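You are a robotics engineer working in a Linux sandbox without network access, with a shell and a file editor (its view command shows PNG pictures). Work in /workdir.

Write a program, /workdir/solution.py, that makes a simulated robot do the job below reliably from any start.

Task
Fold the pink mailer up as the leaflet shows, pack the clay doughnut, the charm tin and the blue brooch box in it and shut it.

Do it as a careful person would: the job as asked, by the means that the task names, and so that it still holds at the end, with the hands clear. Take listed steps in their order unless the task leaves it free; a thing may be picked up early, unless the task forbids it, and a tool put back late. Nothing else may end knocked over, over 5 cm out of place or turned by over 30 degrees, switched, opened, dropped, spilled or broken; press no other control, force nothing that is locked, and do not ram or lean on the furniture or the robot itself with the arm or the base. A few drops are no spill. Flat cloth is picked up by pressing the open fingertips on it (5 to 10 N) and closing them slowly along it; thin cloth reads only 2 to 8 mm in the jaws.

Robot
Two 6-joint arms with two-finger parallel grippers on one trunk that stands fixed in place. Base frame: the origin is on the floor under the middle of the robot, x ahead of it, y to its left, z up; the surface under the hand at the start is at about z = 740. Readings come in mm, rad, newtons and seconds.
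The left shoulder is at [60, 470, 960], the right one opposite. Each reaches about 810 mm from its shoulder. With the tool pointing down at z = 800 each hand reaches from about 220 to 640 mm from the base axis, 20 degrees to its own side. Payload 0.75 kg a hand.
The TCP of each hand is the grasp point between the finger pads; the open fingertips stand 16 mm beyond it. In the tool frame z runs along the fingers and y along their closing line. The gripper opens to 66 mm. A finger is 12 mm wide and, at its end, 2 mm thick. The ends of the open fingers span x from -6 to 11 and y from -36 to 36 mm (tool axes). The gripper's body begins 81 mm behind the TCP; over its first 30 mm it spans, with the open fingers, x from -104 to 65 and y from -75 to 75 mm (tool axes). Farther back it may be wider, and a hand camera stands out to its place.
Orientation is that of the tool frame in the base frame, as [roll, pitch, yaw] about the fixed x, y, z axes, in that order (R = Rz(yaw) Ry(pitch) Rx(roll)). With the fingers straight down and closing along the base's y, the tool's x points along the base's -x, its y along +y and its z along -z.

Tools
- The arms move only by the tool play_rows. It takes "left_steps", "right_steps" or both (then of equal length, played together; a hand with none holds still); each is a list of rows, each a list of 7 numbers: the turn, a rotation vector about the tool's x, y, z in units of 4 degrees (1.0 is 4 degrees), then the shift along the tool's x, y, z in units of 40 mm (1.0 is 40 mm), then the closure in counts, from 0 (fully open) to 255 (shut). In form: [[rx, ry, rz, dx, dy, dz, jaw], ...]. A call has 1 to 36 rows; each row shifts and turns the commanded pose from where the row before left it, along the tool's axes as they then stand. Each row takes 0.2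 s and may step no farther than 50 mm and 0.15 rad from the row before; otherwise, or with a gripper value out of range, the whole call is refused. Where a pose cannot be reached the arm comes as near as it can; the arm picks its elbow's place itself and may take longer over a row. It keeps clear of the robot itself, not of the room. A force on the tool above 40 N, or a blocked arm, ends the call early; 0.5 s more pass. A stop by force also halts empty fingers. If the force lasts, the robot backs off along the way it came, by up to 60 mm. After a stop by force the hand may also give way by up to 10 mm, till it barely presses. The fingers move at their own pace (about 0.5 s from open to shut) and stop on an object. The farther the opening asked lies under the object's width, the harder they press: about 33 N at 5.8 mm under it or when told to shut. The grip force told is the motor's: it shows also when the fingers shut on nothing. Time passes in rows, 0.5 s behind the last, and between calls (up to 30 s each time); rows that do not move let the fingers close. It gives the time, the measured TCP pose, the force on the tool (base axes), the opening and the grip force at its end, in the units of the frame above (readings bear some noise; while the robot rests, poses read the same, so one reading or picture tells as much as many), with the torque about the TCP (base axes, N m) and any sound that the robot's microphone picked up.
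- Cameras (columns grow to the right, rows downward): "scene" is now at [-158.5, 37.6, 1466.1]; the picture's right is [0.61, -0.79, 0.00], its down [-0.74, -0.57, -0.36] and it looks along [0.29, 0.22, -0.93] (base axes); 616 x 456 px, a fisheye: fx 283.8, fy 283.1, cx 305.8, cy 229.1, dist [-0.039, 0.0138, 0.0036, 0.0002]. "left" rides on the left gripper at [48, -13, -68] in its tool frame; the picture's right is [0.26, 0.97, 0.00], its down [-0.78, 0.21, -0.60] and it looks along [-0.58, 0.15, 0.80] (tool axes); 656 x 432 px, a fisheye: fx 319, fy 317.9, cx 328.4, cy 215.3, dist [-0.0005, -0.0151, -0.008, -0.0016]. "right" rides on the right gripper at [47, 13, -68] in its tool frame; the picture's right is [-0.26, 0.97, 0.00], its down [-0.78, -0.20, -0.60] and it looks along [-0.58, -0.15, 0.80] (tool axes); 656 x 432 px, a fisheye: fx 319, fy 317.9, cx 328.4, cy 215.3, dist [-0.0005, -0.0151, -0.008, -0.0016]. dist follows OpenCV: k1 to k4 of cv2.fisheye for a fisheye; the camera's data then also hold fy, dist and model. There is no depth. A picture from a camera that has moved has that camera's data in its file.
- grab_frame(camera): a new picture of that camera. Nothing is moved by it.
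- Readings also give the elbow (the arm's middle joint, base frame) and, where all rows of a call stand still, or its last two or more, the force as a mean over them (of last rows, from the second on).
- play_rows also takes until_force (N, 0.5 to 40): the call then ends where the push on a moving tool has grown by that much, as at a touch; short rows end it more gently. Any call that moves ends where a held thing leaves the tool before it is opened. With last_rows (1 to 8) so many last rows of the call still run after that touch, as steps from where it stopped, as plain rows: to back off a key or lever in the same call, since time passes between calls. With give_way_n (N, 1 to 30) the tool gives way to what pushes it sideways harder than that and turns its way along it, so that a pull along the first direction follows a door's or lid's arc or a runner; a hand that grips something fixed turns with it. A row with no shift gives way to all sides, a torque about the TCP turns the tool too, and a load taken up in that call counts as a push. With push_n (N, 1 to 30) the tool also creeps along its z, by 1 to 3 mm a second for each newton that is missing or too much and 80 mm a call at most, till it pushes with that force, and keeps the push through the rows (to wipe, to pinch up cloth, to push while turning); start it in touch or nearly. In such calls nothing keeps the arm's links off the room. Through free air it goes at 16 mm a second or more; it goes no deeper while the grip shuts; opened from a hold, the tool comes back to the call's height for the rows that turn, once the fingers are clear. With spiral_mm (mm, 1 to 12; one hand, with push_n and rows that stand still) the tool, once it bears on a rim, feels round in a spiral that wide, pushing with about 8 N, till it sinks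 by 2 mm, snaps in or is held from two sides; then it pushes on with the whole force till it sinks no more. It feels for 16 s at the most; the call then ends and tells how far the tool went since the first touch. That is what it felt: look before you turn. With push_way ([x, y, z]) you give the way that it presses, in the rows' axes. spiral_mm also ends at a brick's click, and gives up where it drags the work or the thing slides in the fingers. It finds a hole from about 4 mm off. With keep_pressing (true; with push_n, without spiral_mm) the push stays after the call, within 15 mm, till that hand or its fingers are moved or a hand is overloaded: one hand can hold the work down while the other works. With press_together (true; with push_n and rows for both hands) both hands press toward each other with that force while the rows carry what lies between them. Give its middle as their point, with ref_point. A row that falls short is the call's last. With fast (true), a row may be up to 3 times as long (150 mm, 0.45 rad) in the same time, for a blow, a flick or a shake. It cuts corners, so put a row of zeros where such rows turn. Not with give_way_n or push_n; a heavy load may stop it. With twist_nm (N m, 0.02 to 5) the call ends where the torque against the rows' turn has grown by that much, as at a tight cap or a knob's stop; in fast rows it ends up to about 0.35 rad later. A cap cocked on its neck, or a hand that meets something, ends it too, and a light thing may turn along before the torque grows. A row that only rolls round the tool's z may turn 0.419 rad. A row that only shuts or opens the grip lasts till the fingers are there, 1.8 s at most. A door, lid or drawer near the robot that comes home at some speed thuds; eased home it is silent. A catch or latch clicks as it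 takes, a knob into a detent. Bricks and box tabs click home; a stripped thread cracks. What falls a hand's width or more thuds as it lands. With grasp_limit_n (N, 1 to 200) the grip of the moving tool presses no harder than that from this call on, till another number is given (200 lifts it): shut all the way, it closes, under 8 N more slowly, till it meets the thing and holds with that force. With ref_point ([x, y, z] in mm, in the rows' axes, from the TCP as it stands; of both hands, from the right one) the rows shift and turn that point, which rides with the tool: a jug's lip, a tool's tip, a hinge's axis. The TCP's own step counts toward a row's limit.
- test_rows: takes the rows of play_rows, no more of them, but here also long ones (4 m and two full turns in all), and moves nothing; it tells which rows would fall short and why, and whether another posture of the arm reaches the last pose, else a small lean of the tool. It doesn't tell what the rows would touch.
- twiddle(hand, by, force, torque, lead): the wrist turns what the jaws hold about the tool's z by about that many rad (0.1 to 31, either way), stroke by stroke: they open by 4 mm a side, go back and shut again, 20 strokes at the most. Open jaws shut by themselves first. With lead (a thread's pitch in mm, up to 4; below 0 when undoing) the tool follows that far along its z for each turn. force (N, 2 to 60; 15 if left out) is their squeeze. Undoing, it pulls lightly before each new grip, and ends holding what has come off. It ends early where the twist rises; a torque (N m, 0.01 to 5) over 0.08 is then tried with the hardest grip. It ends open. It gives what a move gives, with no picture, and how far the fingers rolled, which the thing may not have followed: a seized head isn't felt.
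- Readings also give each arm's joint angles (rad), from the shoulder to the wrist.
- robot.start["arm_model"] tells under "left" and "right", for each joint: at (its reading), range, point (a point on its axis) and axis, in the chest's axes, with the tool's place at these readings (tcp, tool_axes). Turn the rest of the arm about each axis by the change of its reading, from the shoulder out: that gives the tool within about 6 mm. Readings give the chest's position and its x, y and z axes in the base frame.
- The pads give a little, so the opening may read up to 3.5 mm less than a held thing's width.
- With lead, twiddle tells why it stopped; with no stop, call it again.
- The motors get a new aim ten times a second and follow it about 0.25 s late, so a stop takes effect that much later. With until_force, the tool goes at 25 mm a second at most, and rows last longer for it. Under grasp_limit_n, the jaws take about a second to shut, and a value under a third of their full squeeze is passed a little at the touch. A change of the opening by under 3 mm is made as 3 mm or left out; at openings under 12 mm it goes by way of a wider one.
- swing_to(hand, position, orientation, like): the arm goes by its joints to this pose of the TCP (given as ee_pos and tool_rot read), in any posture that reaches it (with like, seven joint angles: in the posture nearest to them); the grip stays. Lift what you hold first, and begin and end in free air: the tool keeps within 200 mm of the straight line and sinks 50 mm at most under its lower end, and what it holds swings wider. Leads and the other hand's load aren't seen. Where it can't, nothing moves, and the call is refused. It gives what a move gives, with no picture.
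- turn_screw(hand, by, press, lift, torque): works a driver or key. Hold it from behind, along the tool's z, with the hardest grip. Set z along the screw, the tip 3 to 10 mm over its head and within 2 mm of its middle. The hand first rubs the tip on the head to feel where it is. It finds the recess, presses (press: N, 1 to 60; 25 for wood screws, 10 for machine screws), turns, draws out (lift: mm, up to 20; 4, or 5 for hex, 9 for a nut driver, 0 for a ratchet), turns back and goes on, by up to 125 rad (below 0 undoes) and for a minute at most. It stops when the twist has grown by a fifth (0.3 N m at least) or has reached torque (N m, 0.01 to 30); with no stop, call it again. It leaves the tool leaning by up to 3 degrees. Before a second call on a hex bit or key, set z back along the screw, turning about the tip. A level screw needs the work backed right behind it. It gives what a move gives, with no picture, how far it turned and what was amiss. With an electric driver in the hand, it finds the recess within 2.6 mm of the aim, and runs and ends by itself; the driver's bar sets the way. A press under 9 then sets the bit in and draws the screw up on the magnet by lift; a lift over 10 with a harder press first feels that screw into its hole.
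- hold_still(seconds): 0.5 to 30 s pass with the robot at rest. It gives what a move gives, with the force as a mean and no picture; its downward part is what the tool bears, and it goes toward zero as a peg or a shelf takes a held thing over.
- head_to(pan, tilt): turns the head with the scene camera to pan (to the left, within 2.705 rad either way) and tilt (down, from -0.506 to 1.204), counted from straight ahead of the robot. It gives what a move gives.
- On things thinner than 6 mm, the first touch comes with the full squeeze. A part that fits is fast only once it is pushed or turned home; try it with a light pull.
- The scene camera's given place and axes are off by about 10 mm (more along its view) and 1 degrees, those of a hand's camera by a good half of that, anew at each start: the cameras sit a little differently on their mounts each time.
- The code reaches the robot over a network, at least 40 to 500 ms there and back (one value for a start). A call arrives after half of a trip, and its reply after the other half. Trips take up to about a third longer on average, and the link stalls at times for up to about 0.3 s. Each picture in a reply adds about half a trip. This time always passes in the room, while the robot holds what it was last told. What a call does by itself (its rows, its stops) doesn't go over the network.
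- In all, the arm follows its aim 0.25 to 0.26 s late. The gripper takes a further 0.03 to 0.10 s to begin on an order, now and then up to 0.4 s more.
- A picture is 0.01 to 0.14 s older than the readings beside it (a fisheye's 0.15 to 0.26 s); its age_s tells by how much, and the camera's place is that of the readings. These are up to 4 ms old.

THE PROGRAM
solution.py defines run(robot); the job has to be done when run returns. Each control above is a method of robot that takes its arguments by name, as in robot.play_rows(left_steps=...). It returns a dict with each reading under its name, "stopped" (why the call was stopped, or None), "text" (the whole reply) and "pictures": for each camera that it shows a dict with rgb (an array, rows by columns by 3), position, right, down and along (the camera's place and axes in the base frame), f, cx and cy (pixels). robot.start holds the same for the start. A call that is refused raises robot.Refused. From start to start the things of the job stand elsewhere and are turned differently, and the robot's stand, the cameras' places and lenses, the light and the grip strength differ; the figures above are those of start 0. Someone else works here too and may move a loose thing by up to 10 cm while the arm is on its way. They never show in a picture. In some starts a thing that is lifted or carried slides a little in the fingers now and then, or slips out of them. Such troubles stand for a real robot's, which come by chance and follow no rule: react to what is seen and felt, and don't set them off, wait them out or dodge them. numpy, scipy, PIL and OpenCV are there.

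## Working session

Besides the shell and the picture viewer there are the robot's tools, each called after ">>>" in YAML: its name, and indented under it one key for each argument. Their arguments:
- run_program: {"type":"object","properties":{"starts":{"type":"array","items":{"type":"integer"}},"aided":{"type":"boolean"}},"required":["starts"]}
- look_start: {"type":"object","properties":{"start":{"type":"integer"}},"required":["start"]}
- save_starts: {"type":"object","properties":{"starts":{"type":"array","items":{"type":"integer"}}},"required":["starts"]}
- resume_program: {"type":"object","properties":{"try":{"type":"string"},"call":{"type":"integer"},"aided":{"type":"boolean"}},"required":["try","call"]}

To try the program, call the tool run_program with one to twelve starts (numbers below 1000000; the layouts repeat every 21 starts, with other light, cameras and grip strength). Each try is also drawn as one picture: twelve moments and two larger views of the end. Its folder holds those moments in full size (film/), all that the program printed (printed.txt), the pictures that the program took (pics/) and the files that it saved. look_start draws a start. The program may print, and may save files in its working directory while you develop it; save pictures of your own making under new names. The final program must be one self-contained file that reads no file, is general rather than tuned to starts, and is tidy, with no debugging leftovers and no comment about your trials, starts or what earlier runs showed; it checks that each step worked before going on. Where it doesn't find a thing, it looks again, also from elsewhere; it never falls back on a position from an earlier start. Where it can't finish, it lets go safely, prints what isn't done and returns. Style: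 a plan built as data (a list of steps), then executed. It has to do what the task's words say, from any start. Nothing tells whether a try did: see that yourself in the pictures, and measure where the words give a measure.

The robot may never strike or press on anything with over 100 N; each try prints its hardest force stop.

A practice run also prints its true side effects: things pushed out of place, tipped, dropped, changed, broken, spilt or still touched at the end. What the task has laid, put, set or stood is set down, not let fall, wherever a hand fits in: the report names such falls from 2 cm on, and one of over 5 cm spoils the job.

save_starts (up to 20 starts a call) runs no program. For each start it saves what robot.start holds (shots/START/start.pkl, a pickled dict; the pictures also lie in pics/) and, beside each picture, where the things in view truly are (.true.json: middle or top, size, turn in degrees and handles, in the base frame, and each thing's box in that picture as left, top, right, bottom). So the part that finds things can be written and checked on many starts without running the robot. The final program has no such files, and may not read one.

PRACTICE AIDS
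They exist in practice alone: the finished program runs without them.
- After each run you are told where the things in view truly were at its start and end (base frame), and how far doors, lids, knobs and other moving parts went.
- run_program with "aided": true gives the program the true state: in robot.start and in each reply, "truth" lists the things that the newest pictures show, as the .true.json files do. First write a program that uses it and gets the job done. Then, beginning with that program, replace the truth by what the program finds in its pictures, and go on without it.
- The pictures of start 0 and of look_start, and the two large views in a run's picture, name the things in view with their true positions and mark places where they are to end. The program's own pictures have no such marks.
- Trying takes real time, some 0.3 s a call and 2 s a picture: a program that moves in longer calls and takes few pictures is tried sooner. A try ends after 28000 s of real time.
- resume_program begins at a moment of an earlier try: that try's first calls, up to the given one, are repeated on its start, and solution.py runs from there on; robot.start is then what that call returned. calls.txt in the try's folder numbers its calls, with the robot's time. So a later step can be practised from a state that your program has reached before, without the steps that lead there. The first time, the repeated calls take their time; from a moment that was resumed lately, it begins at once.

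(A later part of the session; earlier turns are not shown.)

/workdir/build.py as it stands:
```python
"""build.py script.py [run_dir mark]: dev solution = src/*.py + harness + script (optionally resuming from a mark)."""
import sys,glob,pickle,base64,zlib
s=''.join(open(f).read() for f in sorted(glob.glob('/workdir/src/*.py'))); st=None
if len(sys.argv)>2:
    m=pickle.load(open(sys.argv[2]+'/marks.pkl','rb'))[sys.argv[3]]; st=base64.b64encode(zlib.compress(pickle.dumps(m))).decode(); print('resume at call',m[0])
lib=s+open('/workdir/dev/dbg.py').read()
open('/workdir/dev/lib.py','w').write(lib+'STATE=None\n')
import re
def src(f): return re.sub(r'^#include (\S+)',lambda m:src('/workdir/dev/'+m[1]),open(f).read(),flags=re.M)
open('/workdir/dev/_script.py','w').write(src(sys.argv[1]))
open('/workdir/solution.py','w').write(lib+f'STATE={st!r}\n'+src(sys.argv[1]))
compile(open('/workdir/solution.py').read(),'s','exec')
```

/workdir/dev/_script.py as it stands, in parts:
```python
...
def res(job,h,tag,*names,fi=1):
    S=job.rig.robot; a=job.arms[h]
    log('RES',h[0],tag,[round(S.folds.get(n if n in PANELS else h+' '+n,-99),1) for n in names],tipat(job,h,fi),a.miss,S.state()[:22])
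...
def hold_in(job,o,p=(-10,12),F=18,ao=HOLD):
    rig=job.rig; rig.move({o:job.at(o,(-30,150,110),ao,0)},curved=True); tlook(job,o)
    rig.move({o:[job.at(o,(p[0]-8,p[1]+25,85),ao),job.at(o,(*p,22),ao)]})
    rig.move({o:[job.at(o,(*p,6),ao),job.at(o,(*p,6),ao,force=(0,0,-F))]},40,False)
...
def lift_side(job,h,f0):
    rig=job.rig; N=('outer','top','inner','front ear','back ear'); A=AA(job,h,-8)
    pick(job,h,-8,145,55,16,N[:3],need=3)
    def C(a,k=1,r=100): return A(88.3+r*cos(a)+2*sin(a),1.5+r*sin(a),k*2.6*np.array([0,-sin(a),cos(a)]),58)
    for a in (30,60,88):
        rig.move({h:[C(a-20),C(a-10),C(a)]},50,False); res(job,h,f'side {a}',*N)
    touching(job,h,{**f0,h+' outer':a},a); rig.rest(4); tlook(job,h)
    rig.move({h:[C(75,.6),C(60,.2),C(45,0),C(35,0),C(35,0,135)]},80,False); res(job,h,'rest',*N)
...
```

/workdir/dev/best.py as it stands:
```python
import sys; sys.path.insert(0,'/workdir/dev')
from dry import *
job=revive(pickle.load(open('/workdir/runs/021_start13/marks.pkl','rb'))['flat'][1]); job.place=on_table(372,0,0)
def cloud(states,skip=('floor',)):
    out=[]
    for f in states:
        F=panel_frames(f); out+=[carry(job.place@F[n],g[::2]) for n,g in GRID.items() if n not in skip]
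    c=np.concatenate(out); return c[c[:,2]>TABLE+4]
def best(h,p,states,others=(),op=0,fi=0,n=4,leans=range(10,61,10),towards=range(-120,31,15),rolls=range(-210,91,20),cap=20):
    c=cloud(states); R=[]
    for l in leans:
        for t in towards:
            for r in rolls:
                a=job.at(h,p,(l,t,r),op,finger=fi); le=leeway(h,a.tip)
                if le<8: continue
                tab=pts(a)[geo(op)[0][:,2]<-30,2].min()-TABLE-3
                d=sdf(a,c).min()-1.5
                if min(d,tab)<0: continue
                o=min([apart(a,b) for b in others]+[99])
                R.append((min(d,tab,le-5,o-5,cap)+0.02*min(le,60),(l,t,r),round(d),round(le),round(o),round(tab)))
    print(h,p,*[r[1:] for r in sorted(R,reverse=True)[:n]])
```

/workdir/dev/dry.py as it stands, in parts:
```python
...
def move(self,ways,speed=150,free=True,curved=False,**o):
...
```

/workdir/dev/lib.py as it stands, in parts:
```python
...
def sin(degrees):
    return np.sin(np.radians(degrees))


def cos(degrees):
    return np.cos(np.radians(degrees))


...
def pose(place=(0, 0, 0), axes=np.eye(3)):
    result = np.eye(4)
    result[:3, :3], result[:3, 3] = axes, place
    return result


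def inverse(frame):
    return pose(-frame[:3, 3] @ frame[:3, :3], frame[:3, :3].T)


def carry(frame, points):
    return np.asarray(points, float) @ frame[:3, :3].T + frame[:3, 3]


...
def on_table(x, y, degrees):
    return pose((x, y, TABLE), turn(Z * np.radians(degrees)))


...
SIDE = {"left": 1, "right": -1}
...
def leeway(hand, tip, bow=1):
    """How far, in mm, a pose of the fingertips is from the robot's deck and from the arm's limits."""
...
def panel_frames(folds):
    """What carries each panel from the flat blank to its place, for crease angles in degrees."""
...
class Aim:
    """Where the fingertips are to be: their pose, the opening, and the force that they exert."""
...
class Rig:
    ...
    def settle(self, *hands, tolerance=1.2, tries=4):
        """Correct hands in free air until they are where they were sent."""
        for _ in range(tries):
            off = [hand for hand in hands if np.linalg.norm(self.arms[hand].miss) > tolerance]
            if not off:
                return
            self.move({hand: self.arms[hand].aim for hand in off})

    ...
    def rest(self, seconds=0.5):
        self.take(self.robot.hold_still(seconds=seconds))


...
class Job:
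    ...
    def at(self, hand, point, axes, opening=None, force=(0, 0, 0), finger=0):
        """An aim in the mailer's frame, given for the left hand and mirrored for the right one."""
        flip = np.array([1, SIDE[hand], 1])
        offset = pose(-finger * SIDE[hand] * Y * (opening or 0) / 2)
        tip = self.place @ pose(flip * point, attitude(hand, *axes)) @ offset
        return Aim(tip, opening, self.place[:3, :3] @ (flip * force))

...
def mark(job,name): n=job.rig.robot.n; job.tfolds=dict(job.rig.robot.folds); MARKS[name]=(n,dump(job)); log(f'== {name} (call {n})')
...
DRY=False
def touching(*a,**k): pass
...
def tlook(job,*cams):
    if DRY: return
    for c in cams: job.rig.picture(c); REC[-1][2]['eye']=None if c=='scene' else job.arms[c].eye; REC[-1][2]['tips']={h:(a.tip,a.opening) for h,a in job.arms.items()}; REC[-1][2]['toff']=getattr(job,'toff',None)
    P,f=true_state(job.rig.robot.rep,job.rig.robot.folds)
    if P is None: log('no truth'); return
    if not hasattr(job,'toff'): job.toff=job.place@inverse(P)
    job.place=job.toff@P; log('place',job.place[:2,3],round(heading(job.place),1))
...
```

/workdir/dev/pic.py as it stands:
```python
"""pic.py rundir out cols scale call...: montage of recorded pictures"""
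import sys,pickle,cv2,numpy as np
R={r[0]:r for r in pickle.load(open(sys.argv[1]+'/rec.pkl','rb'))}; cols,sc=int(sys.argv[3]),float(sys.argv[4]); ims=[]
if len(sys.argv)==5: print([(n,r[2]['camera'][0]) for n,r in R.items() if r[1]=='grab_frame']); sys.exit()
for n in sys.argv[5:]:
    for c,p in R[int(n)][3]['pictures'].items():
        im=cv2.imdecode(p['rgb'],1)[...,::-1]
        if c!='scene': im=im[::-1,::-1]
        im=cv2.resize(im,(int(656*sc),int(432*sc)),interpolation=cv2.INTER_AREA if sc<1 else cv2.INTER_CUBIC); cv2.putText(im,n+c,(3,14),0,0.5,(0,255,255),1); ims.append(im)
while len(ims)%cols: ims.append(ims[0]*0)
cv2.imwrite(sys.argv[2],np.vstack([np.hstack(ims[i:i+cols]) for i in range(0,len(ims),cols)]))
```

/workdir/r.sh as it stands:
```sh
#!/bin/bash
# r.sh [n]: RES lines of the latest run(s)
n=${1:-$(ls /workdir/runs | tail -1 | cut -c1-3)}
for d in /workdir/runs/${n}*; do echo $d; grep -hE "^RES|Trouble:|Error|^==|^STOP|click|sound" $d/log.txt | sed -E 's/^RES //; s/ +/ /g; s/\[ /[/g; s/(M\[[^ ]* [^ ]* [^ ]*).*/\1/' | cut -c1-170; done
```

>>> resume_program:
  try: "040_start13"
  call: 269
  aided: true

```text
start 13: the program ran to its end; ended at 513 s after 13 calls; force stops 0; side effects: none; picture: runs/041_start13/film.png
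truly, at the start (base frame, mm): pink mailer middle [334.0, 77.0, 741.0], turned -100.0 degrees; clay doughnut middle [431.0, -231.0, 749.0], turned 68.0 degrees; pink mailer inside top [338.0, 76.0, 743.0], turned -100.0 degrees; charm tin middle [610.0, -134.0, 750.0], turned -156.0 degrees; blue brooch box middle [458.0, 366.0, 750.0], turned 113.0 degrees; pink mailer left outer wall middle [354.0, 190.0, 741.0], turned to -0.0 degrees (shut 90.0, open 0.0); pink mailer left front ear middle [272.0, 198.0, 741.0], turned to -0.0 degrees (shut 90.0, open 0.0); pink mailer right inner wall middle [305.0, -95.0, 741.0], turned to 0.0 degrees (shut 90.0, open 0.0); pink mailer right wall top middle [310.0, -66.0, 741.0], turned to 0.0 degrees (shut 90.0, open 0.0); pink mailer left wall top middle [359.0, 219.0, 741.0], turned to 0.0 degrees (shut 90.0, open 0.0); pink mailer right outer wall middle [315.0, -37.0, 741.0], turned to -0.0 degrees (shut 90.0, open 0.0); pink mailer right back ear middle [396.0, -45.0, 741.0], turned to 0.0 degrees (shut 90.0, open 0.0); pink mailer front wall middle [253.0, 91.0, 741.0], turned to 0.0 degrees (shut 90.0, open 0.0); pink mailer left inner wall middle [364.0, 248.0, 741.0], turned to 0.0 degrees (shut 90.0, open 0.0); pink mailer left back ear middle [433.0, 171.0, 741.0], turned to 0.0 degrees (shut 90.0, open 0.0); pink mailer back wall middle [416.0, 63.0, 741.0], turned to -0.0 degrees (shut 90.0, open 0.0)
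truly, at the end (base frame, mm): pink mailer middle [386.0, 6.0, 741.0], turned -90.0 degrees; pink mailer inside top [390.0, 6.0, 743.0], turned -90.0 degrees; charm tin middle [610.0, -134.0, 750.0], turned -156.0 degrees; blue brooch box middle [458.0, 366.0, 750.0], turned 113.0 degrees; pink mailer left wall top middle [386.0, 92.0, 795.0], turned to 81.6 degrees (shut 90.0, open 0.0); pink mailer left inner wall middle [386.0, 88.0, 769.0], turned to 97.5 degrees (shut 90.0, open 0.0); pink mailer left outer wall middle [386.0, 95.0, 768.0], turned to 89.5 degrees (shut 90.0, open 0.0); pink mailer left front ear middle [354.0, 92.0, 767.0], turned to 89.5 degrees (shut 90.0, open 0.0); pink mailer left lid wing middle [445.0, 103.0, 851.0], turned to 0.0 degrees (shut 90.0, open 0.0); pink mailer left back ear middle [418.0, 92.0, 767.0], turned to 89.5 degrees (shut 90.0, open 0.0); pink mailer right lid wing middle [444.0, -90.0, 851.0], turned to 1.2 degrees (shut 90.0, open 0.0); pink mailer lid middle [445.0, 6.0, 849.0], turned to -0.6 degrees (shut 90.0, open 0.0); pink mailer front wall middle [329.0, 6.0, 768.0], turned to 88.4 degrees (shut 90.0, open 0.0); pink mailer right inner wall middle [386.0, -168.0, 743.0], turned to 0.3 degrees (shut 90.0, open 0.0); pink mailer back wall middle [443.0, 6.0, 768.0], turned to 89.2 degrees (shut 90.0, open 0.0); pink mailer right wall top middle [386.0, -138.0, 742.0], turned to 0.5 degrees (shut 90.0, open 0.0)
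truly, parts that move: pink mailer left outer wall turns from 90 (shut) to 0 (open) degrees: -0 at the start, -0 to 90.2 on the way, 89.5 at the end; pink mailer left front ear turns from 90 (shut) to 0 (open) degrees: -0 at the start, -0 to 89.9 on the way, 89.5 at the end; pink mailer right inner wall turns from 90 (shut) to 0 (open) degrees: 0 at the start, 0 to 0.3 on the way, 0.3 at the end; pink mailer right wall top turns from 90 (shut) to 0 (open) degrees: 0 at the start, 0 to 0.6 on the way, 0.5 at the end; pink mailer left wall top turns from 90 (shut) to 0 (open) degrees: 0 at the start, 0 to 81.6 on the way, 81.6 at the end; pink mailer right outer wall turns from 90 (shut) to 0 (open) degrees: -0 at the start, -0 to 1.4 on the way, 1 at the end; pink mailer right back ear turns from 90 (shut) to 0 (open) degrees: 0 at the start, 0 to 81.5 on the way, 73.5 at the end; pink mailer front wall turns from 90 (shut) to 0 (open) degrees: 0 at the start, 0 to 88.4 on the way, 88.4 at the end
```

```bash
cd /workdir; ./r.sh
```

```text
/workdir/runs/041_start13
l out w29.9 F[4. -6. -3.] [89.6, 77.8, 101.3, 87.4, 87.9] [-16.5 99.4 75.1] [-1.5 0.3 0.1] M[381, -6, 743]a4t1
275 t504 L[-2.3 82.6 59.9] miss[-2.4 1.5 1.9] F[-2 4 12] w0.0 M[381, -5, 741]a4
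l V5 w0.0 F[-2. 4. 12.] [90.0, 80.6, 98.6, 87.4, 87.9] [-2.3 82.6 59.9] [-2.4 1.5 1.9] M[381, -5, 741]a4
l V12 w0.0 F[1. 1. 18.] [90.2, 80.6, 98.6, 87.4, 87.9] [-2.3 82.3 59.8] [-2.4 1.2 1.8] M[381, -5, 741]a4
l V20 w0.0 F[0. 2. 28.] [90.2, 80.6, 98.6, 87.4, 87.9] [-2.4 82.1 59.7] [-2.4 1. 1.7] M[381, -5, 741]a4
l V28 w0.0 F[4. -2. 33.] [89.4, 81.6, 97.5, 87.4, 87.9] [-2.4 83. 59.5] [-2.5 1.9 1.5] M[381, -5, 741]a4
l off w0.0 F[-0. 0. -5.] [89.5, 81.6, 97.5, 87.4, 87.9] [-2.9 80.8 78.9] [-2.9 -0.3 -1.1] M[381, -5, 742]a4
l free w0.0 F[0. -1. -4.] [89.5, 81.6, 97.5, 88.4, 89.2, 63.0, 73.5] [-2.2 79.7 80.7] [-2.1 -1.4 0.7] M[386, 6, 741]a0
== left (call 282)
== end (call 282)
```

```bash
cd /workdir; grep -h "^275" runs/041_start13/log.txt | cut -c150-400; python3 - <<'E'
import pickle
R={r[0]:r for r in pickle.load(open('/workdir/runs/041_start13/rec.pkl','rb'))}
r=R[275][3]; print([k for k in r]); print([l for l in r['text'].split('\n') if 'click' in l])
E
grep -h "^2[78][0-9]" runs/041_start13/log.txt | tail -3 | cut -c1-250; python3 dev/pic.py runs/041_start13 /tmp/o.png 2 1.0 281 282
```

```text
ck 
['stopped', 'text', 't', 'left_ee_pos', 'left_tool_rot', 'left_wrist_force', 'left_mean force', 'left_torque', 'left_grip_width', 'left_finger_force', 'left_joint angles', 'left_elbow', 'right_ee_pos', 'right_tool_rot', 'right_wrist_force', 'right_mean force', 'right_torque', 'right_grip_width', 'right_finger_force', 'right_joint angles', 'right_elbow', "left joints allow a turn about the tool's z of", 'chest position', 'chest axes', 'head pan, tilt', 'heard', 'truth', 'pictures']
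['heard: click, click']
278 t508 L[-2.4 83.  59.5] miss[-2.5  1.9  1.5] F[ 4 -2 33] w0.0 M[381, -5, 741]a4 Lfe=90 Lo=89 Lt=82 Li=98 Rfe=63 Rbe=74 Rw=1 Ro=1 
279 t510 L[-2.9 80.8 78.9] miss[-2.9 -0.3 -1.1] F[ 0  0 -5] w0.0 M[381, -5, 742]a4 Lfe=90 Lo=90 Lt=82 Li=98 Rfe=63 Rbe=74 Rw=1 Ro=1 
280 t512 R[  -1.  -149.6  110.2] miss[-1.1  0.4  0.2] F[ 6  2 -4] w66.0 M[386, 6, 741]a0 front=88 back=89 Lfe=90 Lo=90 Lt=82 Li=98 Rw=1 
```

View /tmp/o.png

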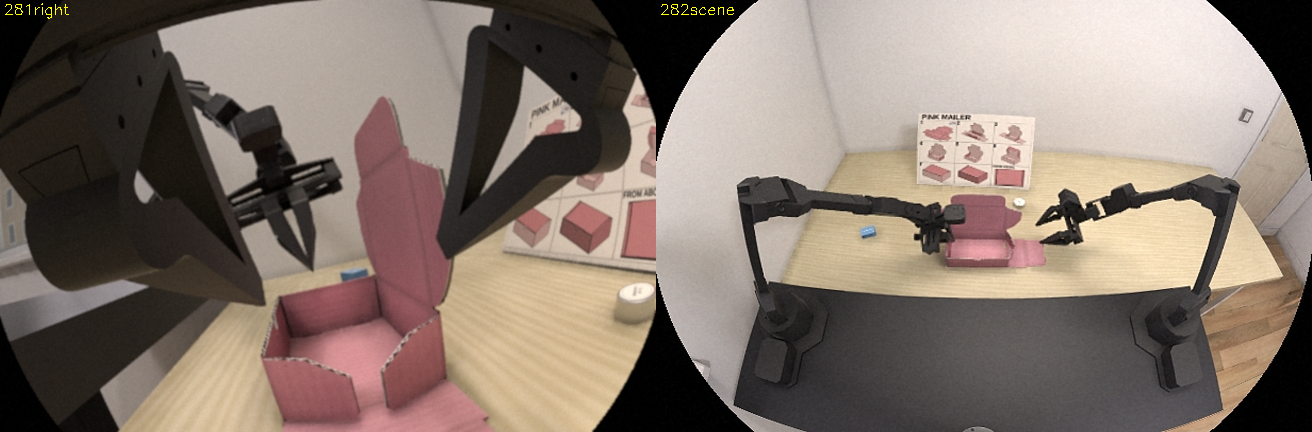

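```bash
cd /workdir
cat > dev/h6.py <<'E'
#include h5.py
def roll3(job,h):
    rig=job.rig; N=('outer','top','inner','front ear','back ear','front','back')
    tag=lambda t: f'{t} w{job.arms[h].opening:.1f}'
    def U(o,p,rho):
        t=min(p*.8,95); F=panel_frames({'left outer':o,'left top':t,'left inner':p-t})['left inner']; return carry(F,(-4,148.2+rho,-1)),F[:3,2]
    def R(o,p,rho,lean,op,f=0,V=0):
        u,n=U(o,p,rho); return job.at(h,u,(lean,-90,0,-20*np.clip((56-lean)/40,0,1)),op,f*n-V*Z,-1)
    rig.move({h:job.at(h,(-6,200,85),(50,-90,0),66,finger=-1)}); tlook(job,h)
    rig.move({h:[R(*a) for a in ((40,0,44,50,66,0),(65,0,42,52,66,1),(90,0,40,54,66,2,1))]},40,False); res(job,h,tag('up'),*N,fi=-1)
    rig.move({h:[R(*a) for a in ((92,22,38,54,66,4,2),(92,45,38,52,66,4,1),(92,68,38,42,64,5),(90,90,38,28,58,0,5),(90,112,38,14,52,0,5),(90,135,38,4,44,0,5))]},40,False); res(job,h,tag('rolled'),*N,fi=-1)
    def S(z,w=10,op=0,V=0): return job.at(h,(-3,89.3-w/2,z),(0,-90,0,-20),op,(0,0,-V))
    rig.move({h:[S(15,30,36,2)]},40,False); res(job,h,tag('down'),*N)
    rig.move({h:[S(15,22),S(15,14)]+[S(15)]*3},40,False); res(job,h,tag('shut'),*N)
    rig.move({h:[S(15)]*4},40,False,grasp_limit_n=6); res(job,h,tag('ease'),*N)
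    for z,V in ((13,10),(11,16),(9,20)):
        rig.move({h:[S(z,V=V)]*3},40,False); res(job,h,tag('slide'),*N)
    rig.move({h:[S(12),S(12,op=14),S(12,op=14),S(12,op=24),S(12,op=24),S(75,op=24)]},80,False,grasp_limit_n=200); res(job,h,tag('open'),*N)
    ax=(10,-90,0,-20)
    rig.move({h:[job.at(h,(0,83,68),ax,0)]*3}); rig.settle(h)
    rig.move({h:[job.at(h,(0,83,58),ax,0,(0,0,-V)) for V in (0,6,12,12)]+[job.at(h,(0,83,80),ax,0)]},40,False); res(job,h,tag('pressed'),*N)
def twist_wing(job,h,f,most=115):
    rig=job.rig; N=('wing','lid','tuck'); tag=lambda t: f'{t} w{job.arms[h].opening:.1f}'
    def G(w,op=0,up=0,d=24,lean=28):
        d=d+up*sin(lean); return job.at(h,(56.5-d*sin(w),77+d*cos(w),126+up*cos(lean)),(lean,w-90,w-90),op)
    rig.move({h:G(0,36,70)},curved=True); tlook(job,h); rig.move({h:[G(0,36,50),G(0,36)]},80); touching(job,h,f,'in'); rig.settle(h,tolerance=2)
    rig.move({h:[G(0)]*4},40,False); res(job,h,tag('grip'),*N,fi=0)
    for w in np.linspace(0,most,4)[1:]:
        rig.move({h:[G(w-d) for d in (28,19,9,0)]},40,False); res(job,h,tag(f'twist {w:.0f}'),*N,fi=0); touching(job,h,{**f,h+' wing':w},w)
    rig.rest(3); rig.move({h:[G(w) for w in (100,85,66)]},40,False)
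    rig.move({h:[G(66,30),G(66,30),G(66,30,70)]},80,False); res(job,h,tag('rest'),*N,fi=0)
def pinch_wing(job,h,f,w0=62,most=158):
    rig=job.rig; N=('wing','lid','tuck'); tag=lambda t: f'{t} w{job.arms[h].opening:.1f}'
    def P(w,back=0,extra=0,rho=31,lean=27,push=0,up=0):
        b=np.array([-cos(w/2),-sin(w/2),0]); depth=rho*sin(w/2)-1.5*cos(w/2)-5*cos(lean)-back
        return job.at(h,np.array([56.5,77,120+up])+depth*b,(lean,w/2-180,w/2-180),min(66,2*(rho*cos(w/2)+1.5*sin(w/2))+extra),push*b)
    rig.move({h:P(w0,18,10,up=70)}); tlook(job,h)
    if not DRY: w0=rig.robot.folds[h+' wing']
    rig.move({h:[P(w0,12,10)]},80); rig.settle(h,tolerance=2); touching(job,h,{**f,h+' wing':w0},'near')
    rig.move({h:[P(w0,0,10),P(w0,0,3),P(w0,push=1)]},30,False); res(job,h,tag('touch'),*N,fi=0); touching(job,h,{**f,h+' wing':w0},'touch')
    for w in np.linspace(w0,most,5)[1:]:
        rig.move({h:[P(w-d,push=1) for d in (16,8,0)]},40,False); res(job,h,tag(f'pinch {w:.0f}'),*N,fi=0)
    touching(job,h,{**f,h+' wing':w},w); rig.rest(6); res(job,h,tag('+6'),*N,fi=0)
    rig.move({h:[P(w) for w in (140,120,100,88)]+[P(88,4,16),P(88,14,16),P(88,18,16,up=70)]},60,False); res(job,h,tag('rest'),*N,fi=0)
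TRAY={'front':88,'back':89,**{h+' '+n:v for h in SIDE for n,v in (('front ear',90),('back ear',90),('outer',90),('top',82),('inner',98))}}
E
cat > dev/s23.py <<'E'
#include h6.py
def script(job):
    rig=job.rig; h,o='right','left'; f=dict(TRAY)
    rig.move({o:job.at(o,(-20,100,110),(20,-90,-90))}); hold_in(job,o,(-10,20)); touching(job,o,f,'hold')
    lift_side(job,h,{}); mark(job,'lifted'); roll3(job,h); mark(job,'tray')
    rig.move({h:job.at(h,(0,170,150),(20,-90,-45))})
    twist_wing(job,h,f); mark(job,'twisted'); touching(job,o,{**f,'right wing':90},'hold'); pinch_wing(job,h,f)
E
python3 build.py dev/s23.py runs/041_start13 left; python3 dev/dry.py dev/_script.py runs/041_start13 left
```

```text
resume at call 282
   hold l floor/tip+:1 floor/tip-:1
   88 r Ri/tip-:1
roll3:212 {'hands': -11}
roll3:214 {'hands': -22}
roll3:215 {'hands': -18}
roll3:216 {'hands': -13}
roll3:218 {'hands': -14}
roll3:218 {'hands': -14}
roll3:218 {'hands': -15}
roll3:219 {'hands': -14}
   in r 
   38.333333333333336 r Rw/tip+:0 Rw/tip-:-3
   76.66666666666667 r Rw/tip+:-1 Rw/tip-:-2
twist_wing:230 {'hands': 10}
   115.0 r Rw/tip+:-2 Rw/tip-:-1
   hold l floor/tip+:1 floor/tip-:1
pinch_wing:238 {'rlee': -3}
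pinch_wing:240 {'rlee': 1}
   near r 
   touch r lid/tip-:-1 tuck/tip-:3 Rw/tip+:-1
   158.0 r lid/tip-:-1 tuck/tip-:2 tuck/fin-:3 Rw/tip+:1
```

```bash
cd /workdir; cat >> dev/h6.py <<'E'
def hold_wall(job,o,x=-25,V=14):
    rig=job.rig; S=lambda z,op,V=0: job.at(o,(x,85,z),(0,-90,0,-20),op,(0,0,-V))
    rig.move({o:S(90,34)}); tlook(job,o); rig.move({o:[S(70,34),S(25,34)]},100); rig.settle(o); rig.move({o:[S(25,0)]*4+[S(25,0,V)]},40,False)
def leave_wall(job,o,x=-25):
    rig=job.rig; T=job.arms[o].aim.tip
    rig.move({o:[Aim(T,0),Aim(T,30),Aim(T,30),Aim(pose(65*Z)@T,30)]},100)
E
cat > dev/s23.py <<'E'
#include h6.py
def script(job):
    rig=job.rig; h,o='right','left'; f=dict(TRAY)
    hold_wall(job,o); touching(job,o,f,'hold')
    lift_side(job,h,{}); mark(job,'lifted'); roll3(job,h); mark(job,'tray')
    rig.move({h:job.at(h,(0,170,150),(20,-90,-45))})
    twist_wing(job,h,f); mark(job,'twisted'); touching(job,o,{**f,'right wing':90,'left wing':90},'hold'); pinch_wing(job,h,f)
E
sed -i 's/P(w0,18,10,up=70)/P(w0,30,10,up=40)/; s/P(88,18,16,up=70)/P(88,34,16,up=40)/' dev/h6.py
python3 build.py dev/s23.py runs/041_start13 left; python3 dev/dry.py dev/_script.py runs/041_start13 left
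```

```text
resume at call 282
   hold l Lfe/tip+:-1 Lfe/tip-:-1 Lo/tip+:-4 Lo/tip-:2 Lt/tip+:-2 Lt/tip-:-3 Li/tip+:2 Li/tip-:-4
   88 r Ri/tip-:1
roll3:212 {'hands': 7}
roll3:214 {'hands': -1}
roll3:215 {'hands': 3}
roll3:216 {'hands': 9}
roll3:218 {'hands': 9}
roll3:218 {'hands': 9}
roll3:218 {'hands': 9}
roll3:219 {'hands': 9}
   in r 
   38.333333333333336 r Rw/tip+:0 Rw/tip-:-3
   76.66666666666667 r Rw/tip+:-1 Rw/tip-:-2
twist_wing:230 {'hands': 6}
   115.0 r Rw/tip+:-2 Rw/tip-:-1
   hold l Lfe/tip+:-1 Lfe/tip-:-1 Lo/tip+:-4 Lo/tip-:2 Lt/tip+:-2 Lt/tip-:-3 Li/tip+:2 Li/tip-:-4
pinch_wing:238 {'rlee': 0}
pinch_wing:240 {'rlee': 4}
   near r 
   touch r lid/tip-:-1 tuck/tip-:3 Rw/tip+:-1
   158.0 r lid/tip-:-1 tuck/tip-:2 tuck/fin-:3 Rw/tip+:1
```

```bash
cd /workdir; cat > dev/s23.py <<'E'
#include h6.py
def script(job):
    rig=job.rig; h,o='right','left'; f=dict(TRAY)
    hold_wall(job,o); touching(job,o,f,'hold')
    lift_side(job,h,{}); mark(job,'lifted'); roll3(job,h); mark(job,'tray')
    rig.move({h:job.at(h,(-30,170,150),(20,-90,-45))})
    goal=on_table(340,0,0); T=goal@inverse(job.place)@job.arms[o].aim.tip; job.place=goal
    rig.move({o:[Aim(job.arms[o].aim.tip,force=-2*Z),Aim(T,force=-2*Z),Aim(T,force=-14*Z)]},60,False)
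    twist_wing(job,h,f); mark(job,'twisted'); pinch_wing(job,h,f)
E
python3 build.py dev/s23.py runs/041_start13 left; python3 dev/dry.py dev/_script.py runs/041_start13 left | tail -9
```

```text
resume at call 282
roll3:219 {'hands': 9}
   in r 
   38.333333333333336 r Rw/tip+:0 Rw/tip-:-3
   76.66666666666667 r Rw/tip+:-1 Rw/tip-:-2
twist_wing:230 {'hands': 6}
   115.0 r Rw/tip+:-2 Rw/tip-:-1
   near r 
   touch r lid/tip-:-1 tuck/tip-:3 Rw/tip+:-1
   158.0 r lid/tip-:-1 tuck/tip-:2 tuck/fin-:3 Rw/tip+:1
```

>>> resume_program:
  try: "041_start13"
  call: 282
  aided: true

```text
start 13: the program ran to its end; ended at 633 s after 61 calls; force stops 0; side effects: mailer left side is still touched; mailer left inner is still touched; picture: runs/042_start13/film.png
truly, at the start (base frame, mm): pink mailer middle [334.0, 77.0, 741.0], turned -100.0 degrees; clay doughnut middle [431.0, -231.0, 749.0], turned 68.0 degrees; pink mailer inside top [338.0, 76.0, 743.0], turned -100.0 degrees; charm tin middle [610.0, -134.0, 750.0], turned -156.0 degrees; blue brooch box middle [458.0, 366.0, 750.0], turned 113.0 degrees; pink mailer left outer wall middle [354.0, 190.0, 741.0], turned to -0.0 degrees (shut 90.0, open 0.0); pink mailer left front ear middle [272.0, 198.0, 741.0], turned to -0.0 degrees (shut 90.0, open 0.0); pink mailer right inner wall middle [305.0, -95.0, 741.0], turned to 0.0 degrees (shut 90.0, open 0.0); pink mailer right wall top middle [310.0, -66.0, 741.0], turned to 0.0 degrees (shut 90.0, open 0.0); pink mailer left wall top middle [359.0, 219.0, 741.0], turned to 0.0 degrees (shut 90.0, open 0.0); pink mailer right outer wall middle [315.0, -37.0, 741.0], turned to -0.0 degrees (shut 90.0, open 0.0); pink mailer right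 back ear middle [396.0, -45.0, 741.0], turned to 0.0 degrees (shut 90.0, open 0.0); pink mailer front wall middle [253.0, 91.0, 741.0], turned to 0.0 degrees (shut 90.0, open 0.0); pink mailer left inner wall middle [364.0, 248.0, 741.0], turned to 0.0 degrees (shut 90.0, open 0.0); pink mailer left back ear middle [433.0, 171.0, 741.0], turned to 0.0 degrees (shut 90.0, open 0.0); pink mailer back wall middle [416.0, 63.0, 741.0], turned to -0.0 degrees (shut 90.0, open 0.0)
truly, at the end (base frame, mm): pink mailer middle [347.0, 5.0, 741.0], turned -89.0 degrees; clay doughnut middle [439.0, -244.0, 749.0], turned 69.0 degrees; pink mailer inside top [351.0, 5.0, 743.0], turned -89.0 degrees; charm tin middle [610.0, -134.0, 750.0], turned -156.0 degrees; blue brooch box middle [458.0, 366.0, 750.0], turned 113.0 degrees; pink mailer left front ear middle [314.0, 90.0, 766.0], turned to 89.6 degrees (shut 90.0, open 0.0); pink mailer left inner wall middle [346.0, 87.0, 769.0], turned to 98.1 degrees (shut 90.0, open 0.0); pink mailer left outer wall middle [345.0, 94.0, 768.0], turned to 90.0 degrees (shut 90.0, open 0.0); pink mailer left wall top middle [346.0, 90.0, 795.0], turned to 82.4 degrees (shut 90.0, open 0.0); pink mailer right lid wing middle [388.0, -71.0, 851.0], turned to 91.7 degrees (shut 90.0, open 0.0); pink mailer front wall middle [291.0, 4.0, 768.0], turned to 91.2 degrees (shut 90.0, open 0.0); pink mailer tuck flap middle [408.0, 6.0, 927.0], turned to -0.0 degrees (shut 90.0, open 0.0); pink mailer left lid wing middle [404.0, 102.0, 851.0], turned to 0.0 degrees (shut 90.0, open 0.0); pink mailer lid middle [405.0, 6.0, 849.0], turned to -1.5 degrees (shut 90.0, open 0.0); pink mailer back wall middle [404.0, 6.0, 768.0], turned to 89.7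 degrees (shut 90.0, open 0.0); pink mailer right back ear middle [382.0, -89.0, 767.0], turned to 66.8 degrees (shut 90.0, open 0.0)
truly, parts that move: pink mailer left outer wall turns from 90 (shut) to 0 (open) degrees: -0 at the start, -0 to 90.5 on the way, 90 at the end; pink mailer left front ear turns from 90 (shut) to 0 (open) degrees: -0 at the start, -0 to 90 on the way, 89.6 at the end; pink mailer right inner wall turns from 90 (shut) to 0 (open) degrees: 0 at the start, -1 to 12.7 on the way, -1 at the end; pink mailer right wall top turns from 90 (shut) to 0 (open) degrees: 0 at the start, 0 to 22.3 on the way, 22.3 at the end; pink mailer left wall top turns from 90 (shut) to 0 (open) degrees: 0 at the start, 0 to 82.4 on the way, 82.4 at the end; pink mailer right outer wall turns from 90 (shut) to 0 (open) degrees: -0 at the start, -0 to 11.6 on the way, -0 at the end; pink mailer right back ear turns from 90 (shut) to 0 (open) degrees: 0 at the start, 0 to 76.9 on the way, 66.8 at the end; pink mailer front wall turns from 90 (shut) to 0 (open) degrees: 0 at the start, 0 to 91.5 on the way, 91.2 at the end
```

```bash
cd /workdir; ./r.sh
```

```text
/workdir/runs/042_start13
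r top16 y0 198.9 z0 2.5 [4.0, 4.2, 3.7] [-8.6 197.9 15.2] [-0.4 -1.3 -2.2] M[387, 8, 741]a0
r out [1.0, 1.2, 1.3] [-7.1 205. 8.3] [1.2 2.9 1.4] M[387, 8, 741]a0
r in [1.2, 1.2, 1.3] [-6.2 197.7 2.6] [1.9 0.2 0.2] M[387, 8, 741]a0
r UP [5.5, 3.9, 3.5] [-9.7 185.4 11.9] [-1.7 2.2 0.7] M[387, 8, 741]a0
r side 30 [11.6, 16.2, 12.7, 68.4, 66.5] [-9.9 173.7 53.1] [-1.8 1.9 1.8] M[387, 8, 746]a0t3
r side 60 [11.6, 16.2, 12.7, 68.6, 66.8] [-14.4 133.2 92.5] [-6.7 6.4 4.7] M[387, 8, 742]a0
r side 88 [11.6, 16.2, 12.7, 68.6, 66.8] [-15.1 86.9 103.9] [-7.2 6.6 2.7] M[387, 8, 742]a0
r rest [11.6, 22.3, -1.0, 68.6, 66.8] [-8.5 199. 80. ] [-0.3 0.9 1.2] M[387, 8, 742]a0
== lifted (call 303)
r up w66.0 [-0.0, 22.3, -1.0, 68.6, 66.8, 88.4, 88.0] [-11.5 86.4 101.4] [-7.4 4.4 0.1] M[387, 8, 742]a0
r rolled w43.9 [0.0, 22.3, -1.0, 86.2, 66.8, 88.5, 88.0] [-6.5 56.8 23.2] [-2.8 -4.2 -5.3] M[388, 8, 741]a0
r down w35.7 [0.0, 22.3, -1.0, 86.2, 66.8, 88.5, 88.1] [-4.2 93.6 14.7] [-1.2 -1.3 -0.4] M[388, 8, 741]a0
r shut w2.0 [0.0, 22.3, -1.0, 90.3, 66.8, 89.3, 88.1] [-2.2 85.4 15.3] [0.8 -1.1 0.3] M[388, 8, 742]a0
r ease w2.7 [0.0, 22.3, -1.0, 90.3, 66.8, 89.2, 88.1] [-2.2 85.4 15.6] [0.8 -1.1 0.6] M[388, 8, 742]a0t1
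r slide w2.7 [0.0, 22.3, -1.0, 86.0, 66.8, 91.5, 88.1] [-2.4 89.5 11.4] [0.6 -5.2 -1.6] M[388, 8, 741]a0
r slide w3.4 [-0.0, 22.3, -1.0, 83.4, 66.8, 91.5, 88.1] [-3.6 91.5 5.6] [-0.6 -7.2 -5.4] M[388, 8, 741]a0
r slide w3.4 [-0.0, 22.3, -1.0, 83.4, 66.8, 91.5, 88.1] [-3.5 91.6 5.6] [-0.5 -7.3 -3.4] M[388, 8, 741]a0
r open w24.1 [-0.0, 22.3, -1.0, 83.4, 66.8, 91.4, 88.1] [-3.3 97.6 77.3] [-0.2 -1.3 2.4] M[388, 8, 741]a0
r pressed w0.0 [-0.0, 22.3, -1.0, 81.8, 66.8, 91.4, 88.1] [0.3 83.7 78.6] [0.3 -0.7 -1.4] M[388, 7, 741]a0
== tray (call 319)
r grip w2.0 [0.3, 1.4, -0.0] [58.2 101.4 126.3] [1.7 -0.4 0.3] M[350, 5, 741]a1
r twist 38 w2.0 [37.9, 0.7, -0.0] [43.2 96.1 126.4] [1.6 -0.2 0.4] M[349, 5, 742]a1
r twist 77 w2.0 [75.8, 0.9, -0.0] [32.9 83.4 126.1] [-0.2 -0.8 0.1] M[349, 5, 741]a1
r twist 115 w2.0 [114.7, 0.9, -0.0] [35. 66.1 126.3] [0.2 0.7 0.3] M[349, 5, 741]a1
r rest w29.9 [64.7, 0.8, -0.0] [5. 101.8 187.9] [0.5 -1.7 0.1] M[349, 6, 741]a2
== twisted (call 332)
r touch w54.1 [66.6, 2.4, -0.0] [46.2 70.3 122.1] [-1.1 0.8 2.1] M[349, 5, 742]a1
r pinch 88 w47.3 [89.1, 2.8, -0.0] [45.4 65.2 121.5] [0.4 0.7 1.5] M[348, 5, 742]a1
r pinch 111 w37.7 [113.8, 1.9, -0.0] [46.1 59.7 121.4] [1. 0.6 1.4] M[348, 5, 742]a1
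r pinch 135 w26.9 [136.5, -0.4, -0.0] [48.3 53.1 121.7] [0.9 2.1 1.7] M[348, 6, 742]a1
r pinch 158 w13.9 [161.2, -0.8, -0.0] [51.3 48.7 122.2] [-0.3 3.1 2.2] M[347, 5, 742]a1
r +6 w13.9 [160.8, -0.3, -0.0] [50.3 48.4 122.6] [-1.4 3.4 2.6] M[347, 5, 742]a1
r rest w62.6 [91.7, -1.5, -0.0] [69.9 89.8 161.7] [0.4 -0.3 1.7] M[347, 5, 741]a1
== end (call 343)
```

```bash
cd /workdir
cat >> dev/h6.py <<'E'
def fold_ear2(job,h,s,f0,most=155,e0=0,a=80):
    rig=job.rig; w='front' if s<0 else 'back'; n=f'left {w} ear'; N=(w,w+' ear'); ax=(52,-80,0)
    def E(e,z,k=1,off=5,rho=38):
        F=panel_frames({w:a,n:e})[n]; p=carry(F,(s*(56.5+z-5),85+rho,-off)); return job.at(h,(p[0],p[1],z),ax,0,(F[:3,2]*2-(2 if a<85 else 0)*Z)*k)
    rig.move({h:job.at(h,(s*(70-e0),175,80),ax,0)},curved=True); tlook(job,h)
    rig.move({h:[E(e0,40,0,24-e0/4,80),E(e0,36,0,22-e0/4)]},100); touching(job,h,f0,'by')
    rig.move({h:[E(e,np.interp(e,(60,most),(36,24))) for e in np.linspace(e0,most,int((most-e0)/12))[1:]]},50,False); res(job,h,f'ear',*N)
    touching(job,h,{**f0,h+n[4:]:most},most); rig.rest(6); res(job,h,'+6',*N)
    rig.move({h:[E(135,21,.7),E(115,17,.4),E(98,14,0)]},50,False); res(job,h,'back',*N)
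    rig.move({h:[E(86,14,0),E(75,14,0,8),job.at(h,(s*12,150,60),ax)]},80,False); res(job,h,'rest',*N)
def twist_tuck(job,h,f,most=100):
    rig=job.rig; N=('tuck','lid','back','left wing','right wing'); tag=lambda t: f'{t} w{job.arms[h].opening:.1f}'
    def G(t,op=0,rho=22,V=0): return job.at(h,(56.5-rho*sin(t),0.36*(rho-22),164.1+rho*cos(t)),(20,-90,-90,-t),op,(0,0,-V))
    rig.move({h:G(0,40,62)},curved=True); tlook(job,h); rig.move({h:[G(0,40,60),G(0,40)]},80); touching(job,h,f,'in'); rig.settle(h,tolerance=2)
    rig.move({h:[G(0)]*4+[G(0,V=5)]},40,False); res(job,h,tag('grip'),*N,fi=0)
    for t in np.linspace(0,most,4)[1:]:
        rig.move({h:[G(t-d,V=5) for d in (24,16,8,0)]},40,False); res(job,h,tag(f'twist {t:.0f}'),*N,fi=0); touching(job,h,{**f,'tuck':t},t)
    rig.rest(2); rig.move({h:[G(t,V=v) for t,v in ((85,3),(70,2),(55,0))]},40,False)
    rig.move({h:[G(55,30),G(55,30),G(55,30,75)]},80,False); res(job,h,tag('rest'),*N,fi=0)
def shut_lid(job,h,f,t0=55,l0=0):
    rig=job.rig; N=('tuck','lid','back','front','left wing','right wing'); tag=lambda t: f'{t} w{job.arms[h].opening:.1f}'
    def P(l,t,back=0,extra=0,rho=28,push=0,F=0,y=0):
        c=np.array([56.5-109.4*sin(l),y,54.7+109.4*cos(l)]); a=l+t/2; b=np.array([-cos(a),0,-sin(a)])
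        return job.at(h,c+(rho*sin(t/2)-1.5*cos(t/2)-back)*b,(LEAN,-90,-90,90-a),min(66,2*(rho*cos(t/2)+1.5*sin(t/2))+extra),push*b-F*Z)
    return P
E
cat > dev/s23.py <<'E'
#include h6.py
def script(job):
    rig=job.rig; h,o='right','left'; f=dict(TRAY); g={k:v for k,v in f.items() if 'right' not in k}
    hold_wall(job,o); g.update({'right front ear':70,'right back ear':70})
    fold_ear2(job,h,1,g,160,45,88); g['right back ear']=95; fold_ear2(job,h,-1,g,152,45,88); mark(job,'ears')
    lift_side(job,h,{}); mark(job,'lifted'); roll3(job,h); mark(job,'tray')
    rig.move({h:job.at(h,(-30,170,150),(20,-90,-45))})
    goal=on_table(335,0,0); T=goal@inverse(job.place)@job.arms[o].aim.tip; job.place=goal
    rig.move({o:[Aim(job.arms[o].aim.tip,force=-2*Z),Aim(T,force=-2*Z),Aim(T,force=-14*Z)]},60,False)
    twist_wing(job,h,f); pinch_wing(job,h,f); f['right wing']=92
    leave_wall(job,o); rig.move({o:job.at(o,(-30,190,170),(20,-90,-45)),h:[job.at(h,(60,170,170),(20,-100,-90)),job.at(h,(-30,170,130),(10,-90,0,-20))]}); h,o=o,h
    hold_wall(job,o); touching(job,o,f,'hold')
    twist_wing(job,h,f); pinch_wing(job,h,f); f['left wing']=92
    leave_wall(job,o); rig.move({o:job.at(o,(-30,200,130),(30,-90,-90)),h:job.at(h,(60,120,240),(20,-100,-100))}); mark(job,'wings')
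    twist_tuck(job,h,f); tlook(job,'right','scene'); mark(job,'tuck')
E
python3 build.py dev/s23.py runs/041_start13 left; python3 dev/dry.py dev/_script.py runs/041_start13 left | grep -v roll3
```

```text
resume at call 282
   by r 
   160 r back/tip+:4 back/tip-:4 lid/tip+:3 lid/fin+:4 Rbe/tip+:0 Rbe/tip-:0 Rw/block:4 Rw/wrist:4 Rw/tip+:2 Rw/fin+:2
   by r 
   152 r front/tip+:0 front/tip-:3 Rfe/tip+:-3 Rfe/tip-:1
   88 r Ri/tip-:1
   in r 
   38.333333333333336 r Rw/tip+:0 Rw/tip-:-3
   76.66666666666667 r Rw/tip+:-1 Rw/tip-:-2
twist_wing:230 {'hands': 6}
   115.0 r Rw/tip+:-2 Rw/tip-:-1
   near r 
   touch r lid/tip-:-1 tuck/tip-:3 Rw/tip+:-1
   158.0 r lid/tip-:-1 tuck/tip-:2 tuck/fin-:3 Rw/tip+:1
   hold r Rfe/tip+:-1 Rfe/tip-:-1 Ro/tip+:2 Ro/tip-:-4 Rt/tip+:-2 Rt/tip-:-2 Ri/tip+:-4 Ri/tip-:2
   in l 
   38.333333333333336 l Lw/tip+:-3 Lw/tip-:0
   76.66666666666667 l Lw/tip+:-2 Lw/tip-:-1
twist_wing:230 {'hands': 6}
   115.0 l Lw/tip+:-1 Lw/tip-:-2
   near l 
   touch l lid/tip+:-1 tuck/tip+:3 Lw/tip-:-1
   158.0 l lid/tip+:-1 tuck/tip+:2 tuck/fin+:3 Lw/tip-:1
   in l 
   33.333333333333336 l tuck/tip+:-4 tuck/tip-:1
   66.66666666666667 l tuck/tip+:-3 tuck/tip-:-0
twist_tuck:269 {'llee': -8}
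   100.0 l tuck/tip+:-1 tuck/tip-:-1
```

```bash
cd /workdir/dev; cat > q9.py <<'E'
from best import *
h='left'
for bx in (335,360,380):
  job.place=on_table(bx,0,0)
  for lean in (0,10,20,35,50):
    for ro in (-90,90):
      for bow in (1,-1):
        G=lambda t,rho=22: job.at(h,(56.5-rho*sin(t),10,164.1+rho*cos(t)),(lean,-90,ro,-t),30)
        def P(l,t,back=0,rho=28):
            c=np.array([56.5-109.4*sin(l),0,54.7+109.4*cos(l)]); a=l+t/2; b=np.array([cos(a),0,sin(a)])*-1
            return job.at(h,c+(rho*sin(t/2)-back)*b,(lean,-90,ro,90-a),40)
        a=[round(leeway(h,x.tip,bow)) for x in [G(0,60)]+[G(t) for t in (0,25,50,75,100)]]
        b=[round(leeway(h,x.tip,bow)) for x in (P(0,55,20),P(20,55,20),P(40,55,20),P(40,80),P(50,110),P(72,110))]
        if min(a)>0 or min(b[2:])>0: print(bx,lean,ro,bow,a,b)
E
python3 q9.py
```

```text
335 0 -90 1 [-10, 3, 59, 83, 55, -9] [-111, -57, 1, 31, 58, 3]
335 0 90 1 [-6, 7, 17, 2, 40, -9] [-107, -53, 5, 35, 12, 3]
335 10 -90 1 [19, 32, 91, 79, 52, -9] [-84, -29, 31, 63, 58, 3]
335 10 -90 -1 [-3, -3, 17, 9, 51, -9] [-84, -31, 22, 9, 6, 3]
335 10 90 1 [23, 36, 20, 9, 52, -9] [-80, -24, 36, 42, 15, 3]
335 10 90 -1 [-3, -3, 17, 76, 53, -9] [-80, -32, 22, 9, 6, 3]
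335 20 -90 1 [48, 62, 94, 78, 52, -8] [-55, 2, 63, 87, 59, 3]
335 20 90 1 [49, 52, 27, 22, 54, -8] [-51, 6, 53, 53, 24, 3]
335 35 -90 1 [92, 105, 42, 35, 49, 2] [-21, 50, 100, 85, 24, 3]
335 35 -90 -1 [30, 33, 2, 35, 60, 2] [-21, 50, 53, 49, 24, 3]
335 35 90 1 [69, 75, 40, 34, 47, 5] [-4, 55, 73, 81, 23, 4]
335 35 90 -1 [30, 34, 4, 34, 63, 5] [-4, 55, 54, 50, 23, 4]
335 50 -90 -1 [65, 73, 35, 45, 70, 9] [44, 77, 86, 78, 40, 4]
335 50 90 -1 [66, 74, 36, 46, 70, 33] [45, 84, 87, 74, 27, 5]
360 10 -90 1 [4, 17, 79, 91, 76, 4] [-104, -46, 16, 49, 71, 17]
360 10 -90 -1 [-2, -2, 15, 4, 50, 4] [-104, -46, 16, 9, 4, 13]
360 10 90 1 [9, 21, 25, 5, 51, 4] [-100, -42, 20, 44, 20, 14]
360 10 90 -1 [-2, -2, 15, 75, 76, 4] [-100, -42, 20, 9, 4, 17]
360 20 -90 1 [33, 46, 96, 73, 75, 7] [-75, -17, 47, 80, 65, 18]
360 20 -90 -1 [8, 9, 6, 16, 65, 7] [-75, -17, 31, 20, -5, 18]
360 20 90 1 [37, 50, 33, 17, 66, 9] [-71, -12, 51, 54, 30, 18]
360 20 90 -1 [8, 9, 5, 71, 75, 9] [-71, -15, 31, 21, -6, 18]
360 35 -90 1 [76, 88, 47, 28, 44, 23] [-27, 30, 93, 101, 31, 17]
360 35 -90 -1 [30, 33, 7, 28, 76, 23] [-27, 30, 52, 48, 31, 17]
360 35 90 1 [70, 76, 46, 27, 42, 26] [-22, 35, 72, 81, 29, 19]
360 35 90 -1 [30, 34, 9, 27, 75, 26] [-22, 35, 52, 49, 29, 19]
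360 50 -90 -1 [63, 70, 41, 42, 75, 31] [24, 73, 82, 90, 43, 27]
360 50 90 -1 [64, 71, 42, 44, 75, 53] [29, 81, 83, 91, 36, 30]
380 10 -90 1 [-8, 5, 69, 99, 81, 21] [-120, -61, 3, 37, 80, 32]
380 10 -90 -1 [-8, -2, 13, 1, 49, 21] [-120, -61, 3, 9, 3, 9]
380 10 90 1 [-4, 9, 28, 2, 50, 22] [-116, -57, 7, 41, 24, 10]
380 10 90 -1 [-4, -2, 13, 74, 81, 22] [-116, -57, 7, 9, 3, 33]
380 20 -90 1 [20, 33, 98, 69, 79, 25] [-91, -32, 33, 67, 80, 33]
380 20 -90 -1 [8, 9, 3, 11, 65, 25] [-91, -32, 31, 20, -8, 26]
380 20 90 1 [24, 37, 38, 13, 66, 27] [-87, -27, 38, 55, 35, 28]
380 20 90 -1 [8, 9, 3, 67, 79, 27] [-87, -27, 31, 20, -8, 34]
380 35 -90 1 [62, 73, 52, 22, 40, 27] [-44, 15, 79, 111, 36, 25]
380 35 -90 -1 [30, 32, 11, 22, 80, 40] [-44, 15, 51, 46, 33, 25]
380 35 90 1 [66, 76, 50, 21, 39, 26] [-39, 20, 71, 81, 35, 26]
380 35 90 -1 [30, 33, 12, 21, 79, 44] [-39, 20, 51, 47, 35, 26]
380 50 -90 1 [99, 109, 46, 18, -6, -6] [7, 63, 122, 99, 46, 5]
380 50 -90 -1 [62, 68, 46, 40, 79, 47] [7, 63, 80, 86, 46, 47]
380 50 90 1 [101, 108, 47, 20, -8, -8] [12, 67, 99, 99, 47, 6]
380 50 90 -1 [63, 69, 47, 42, 80, 71] [12, 67, 81, 87, 43, 41]
```

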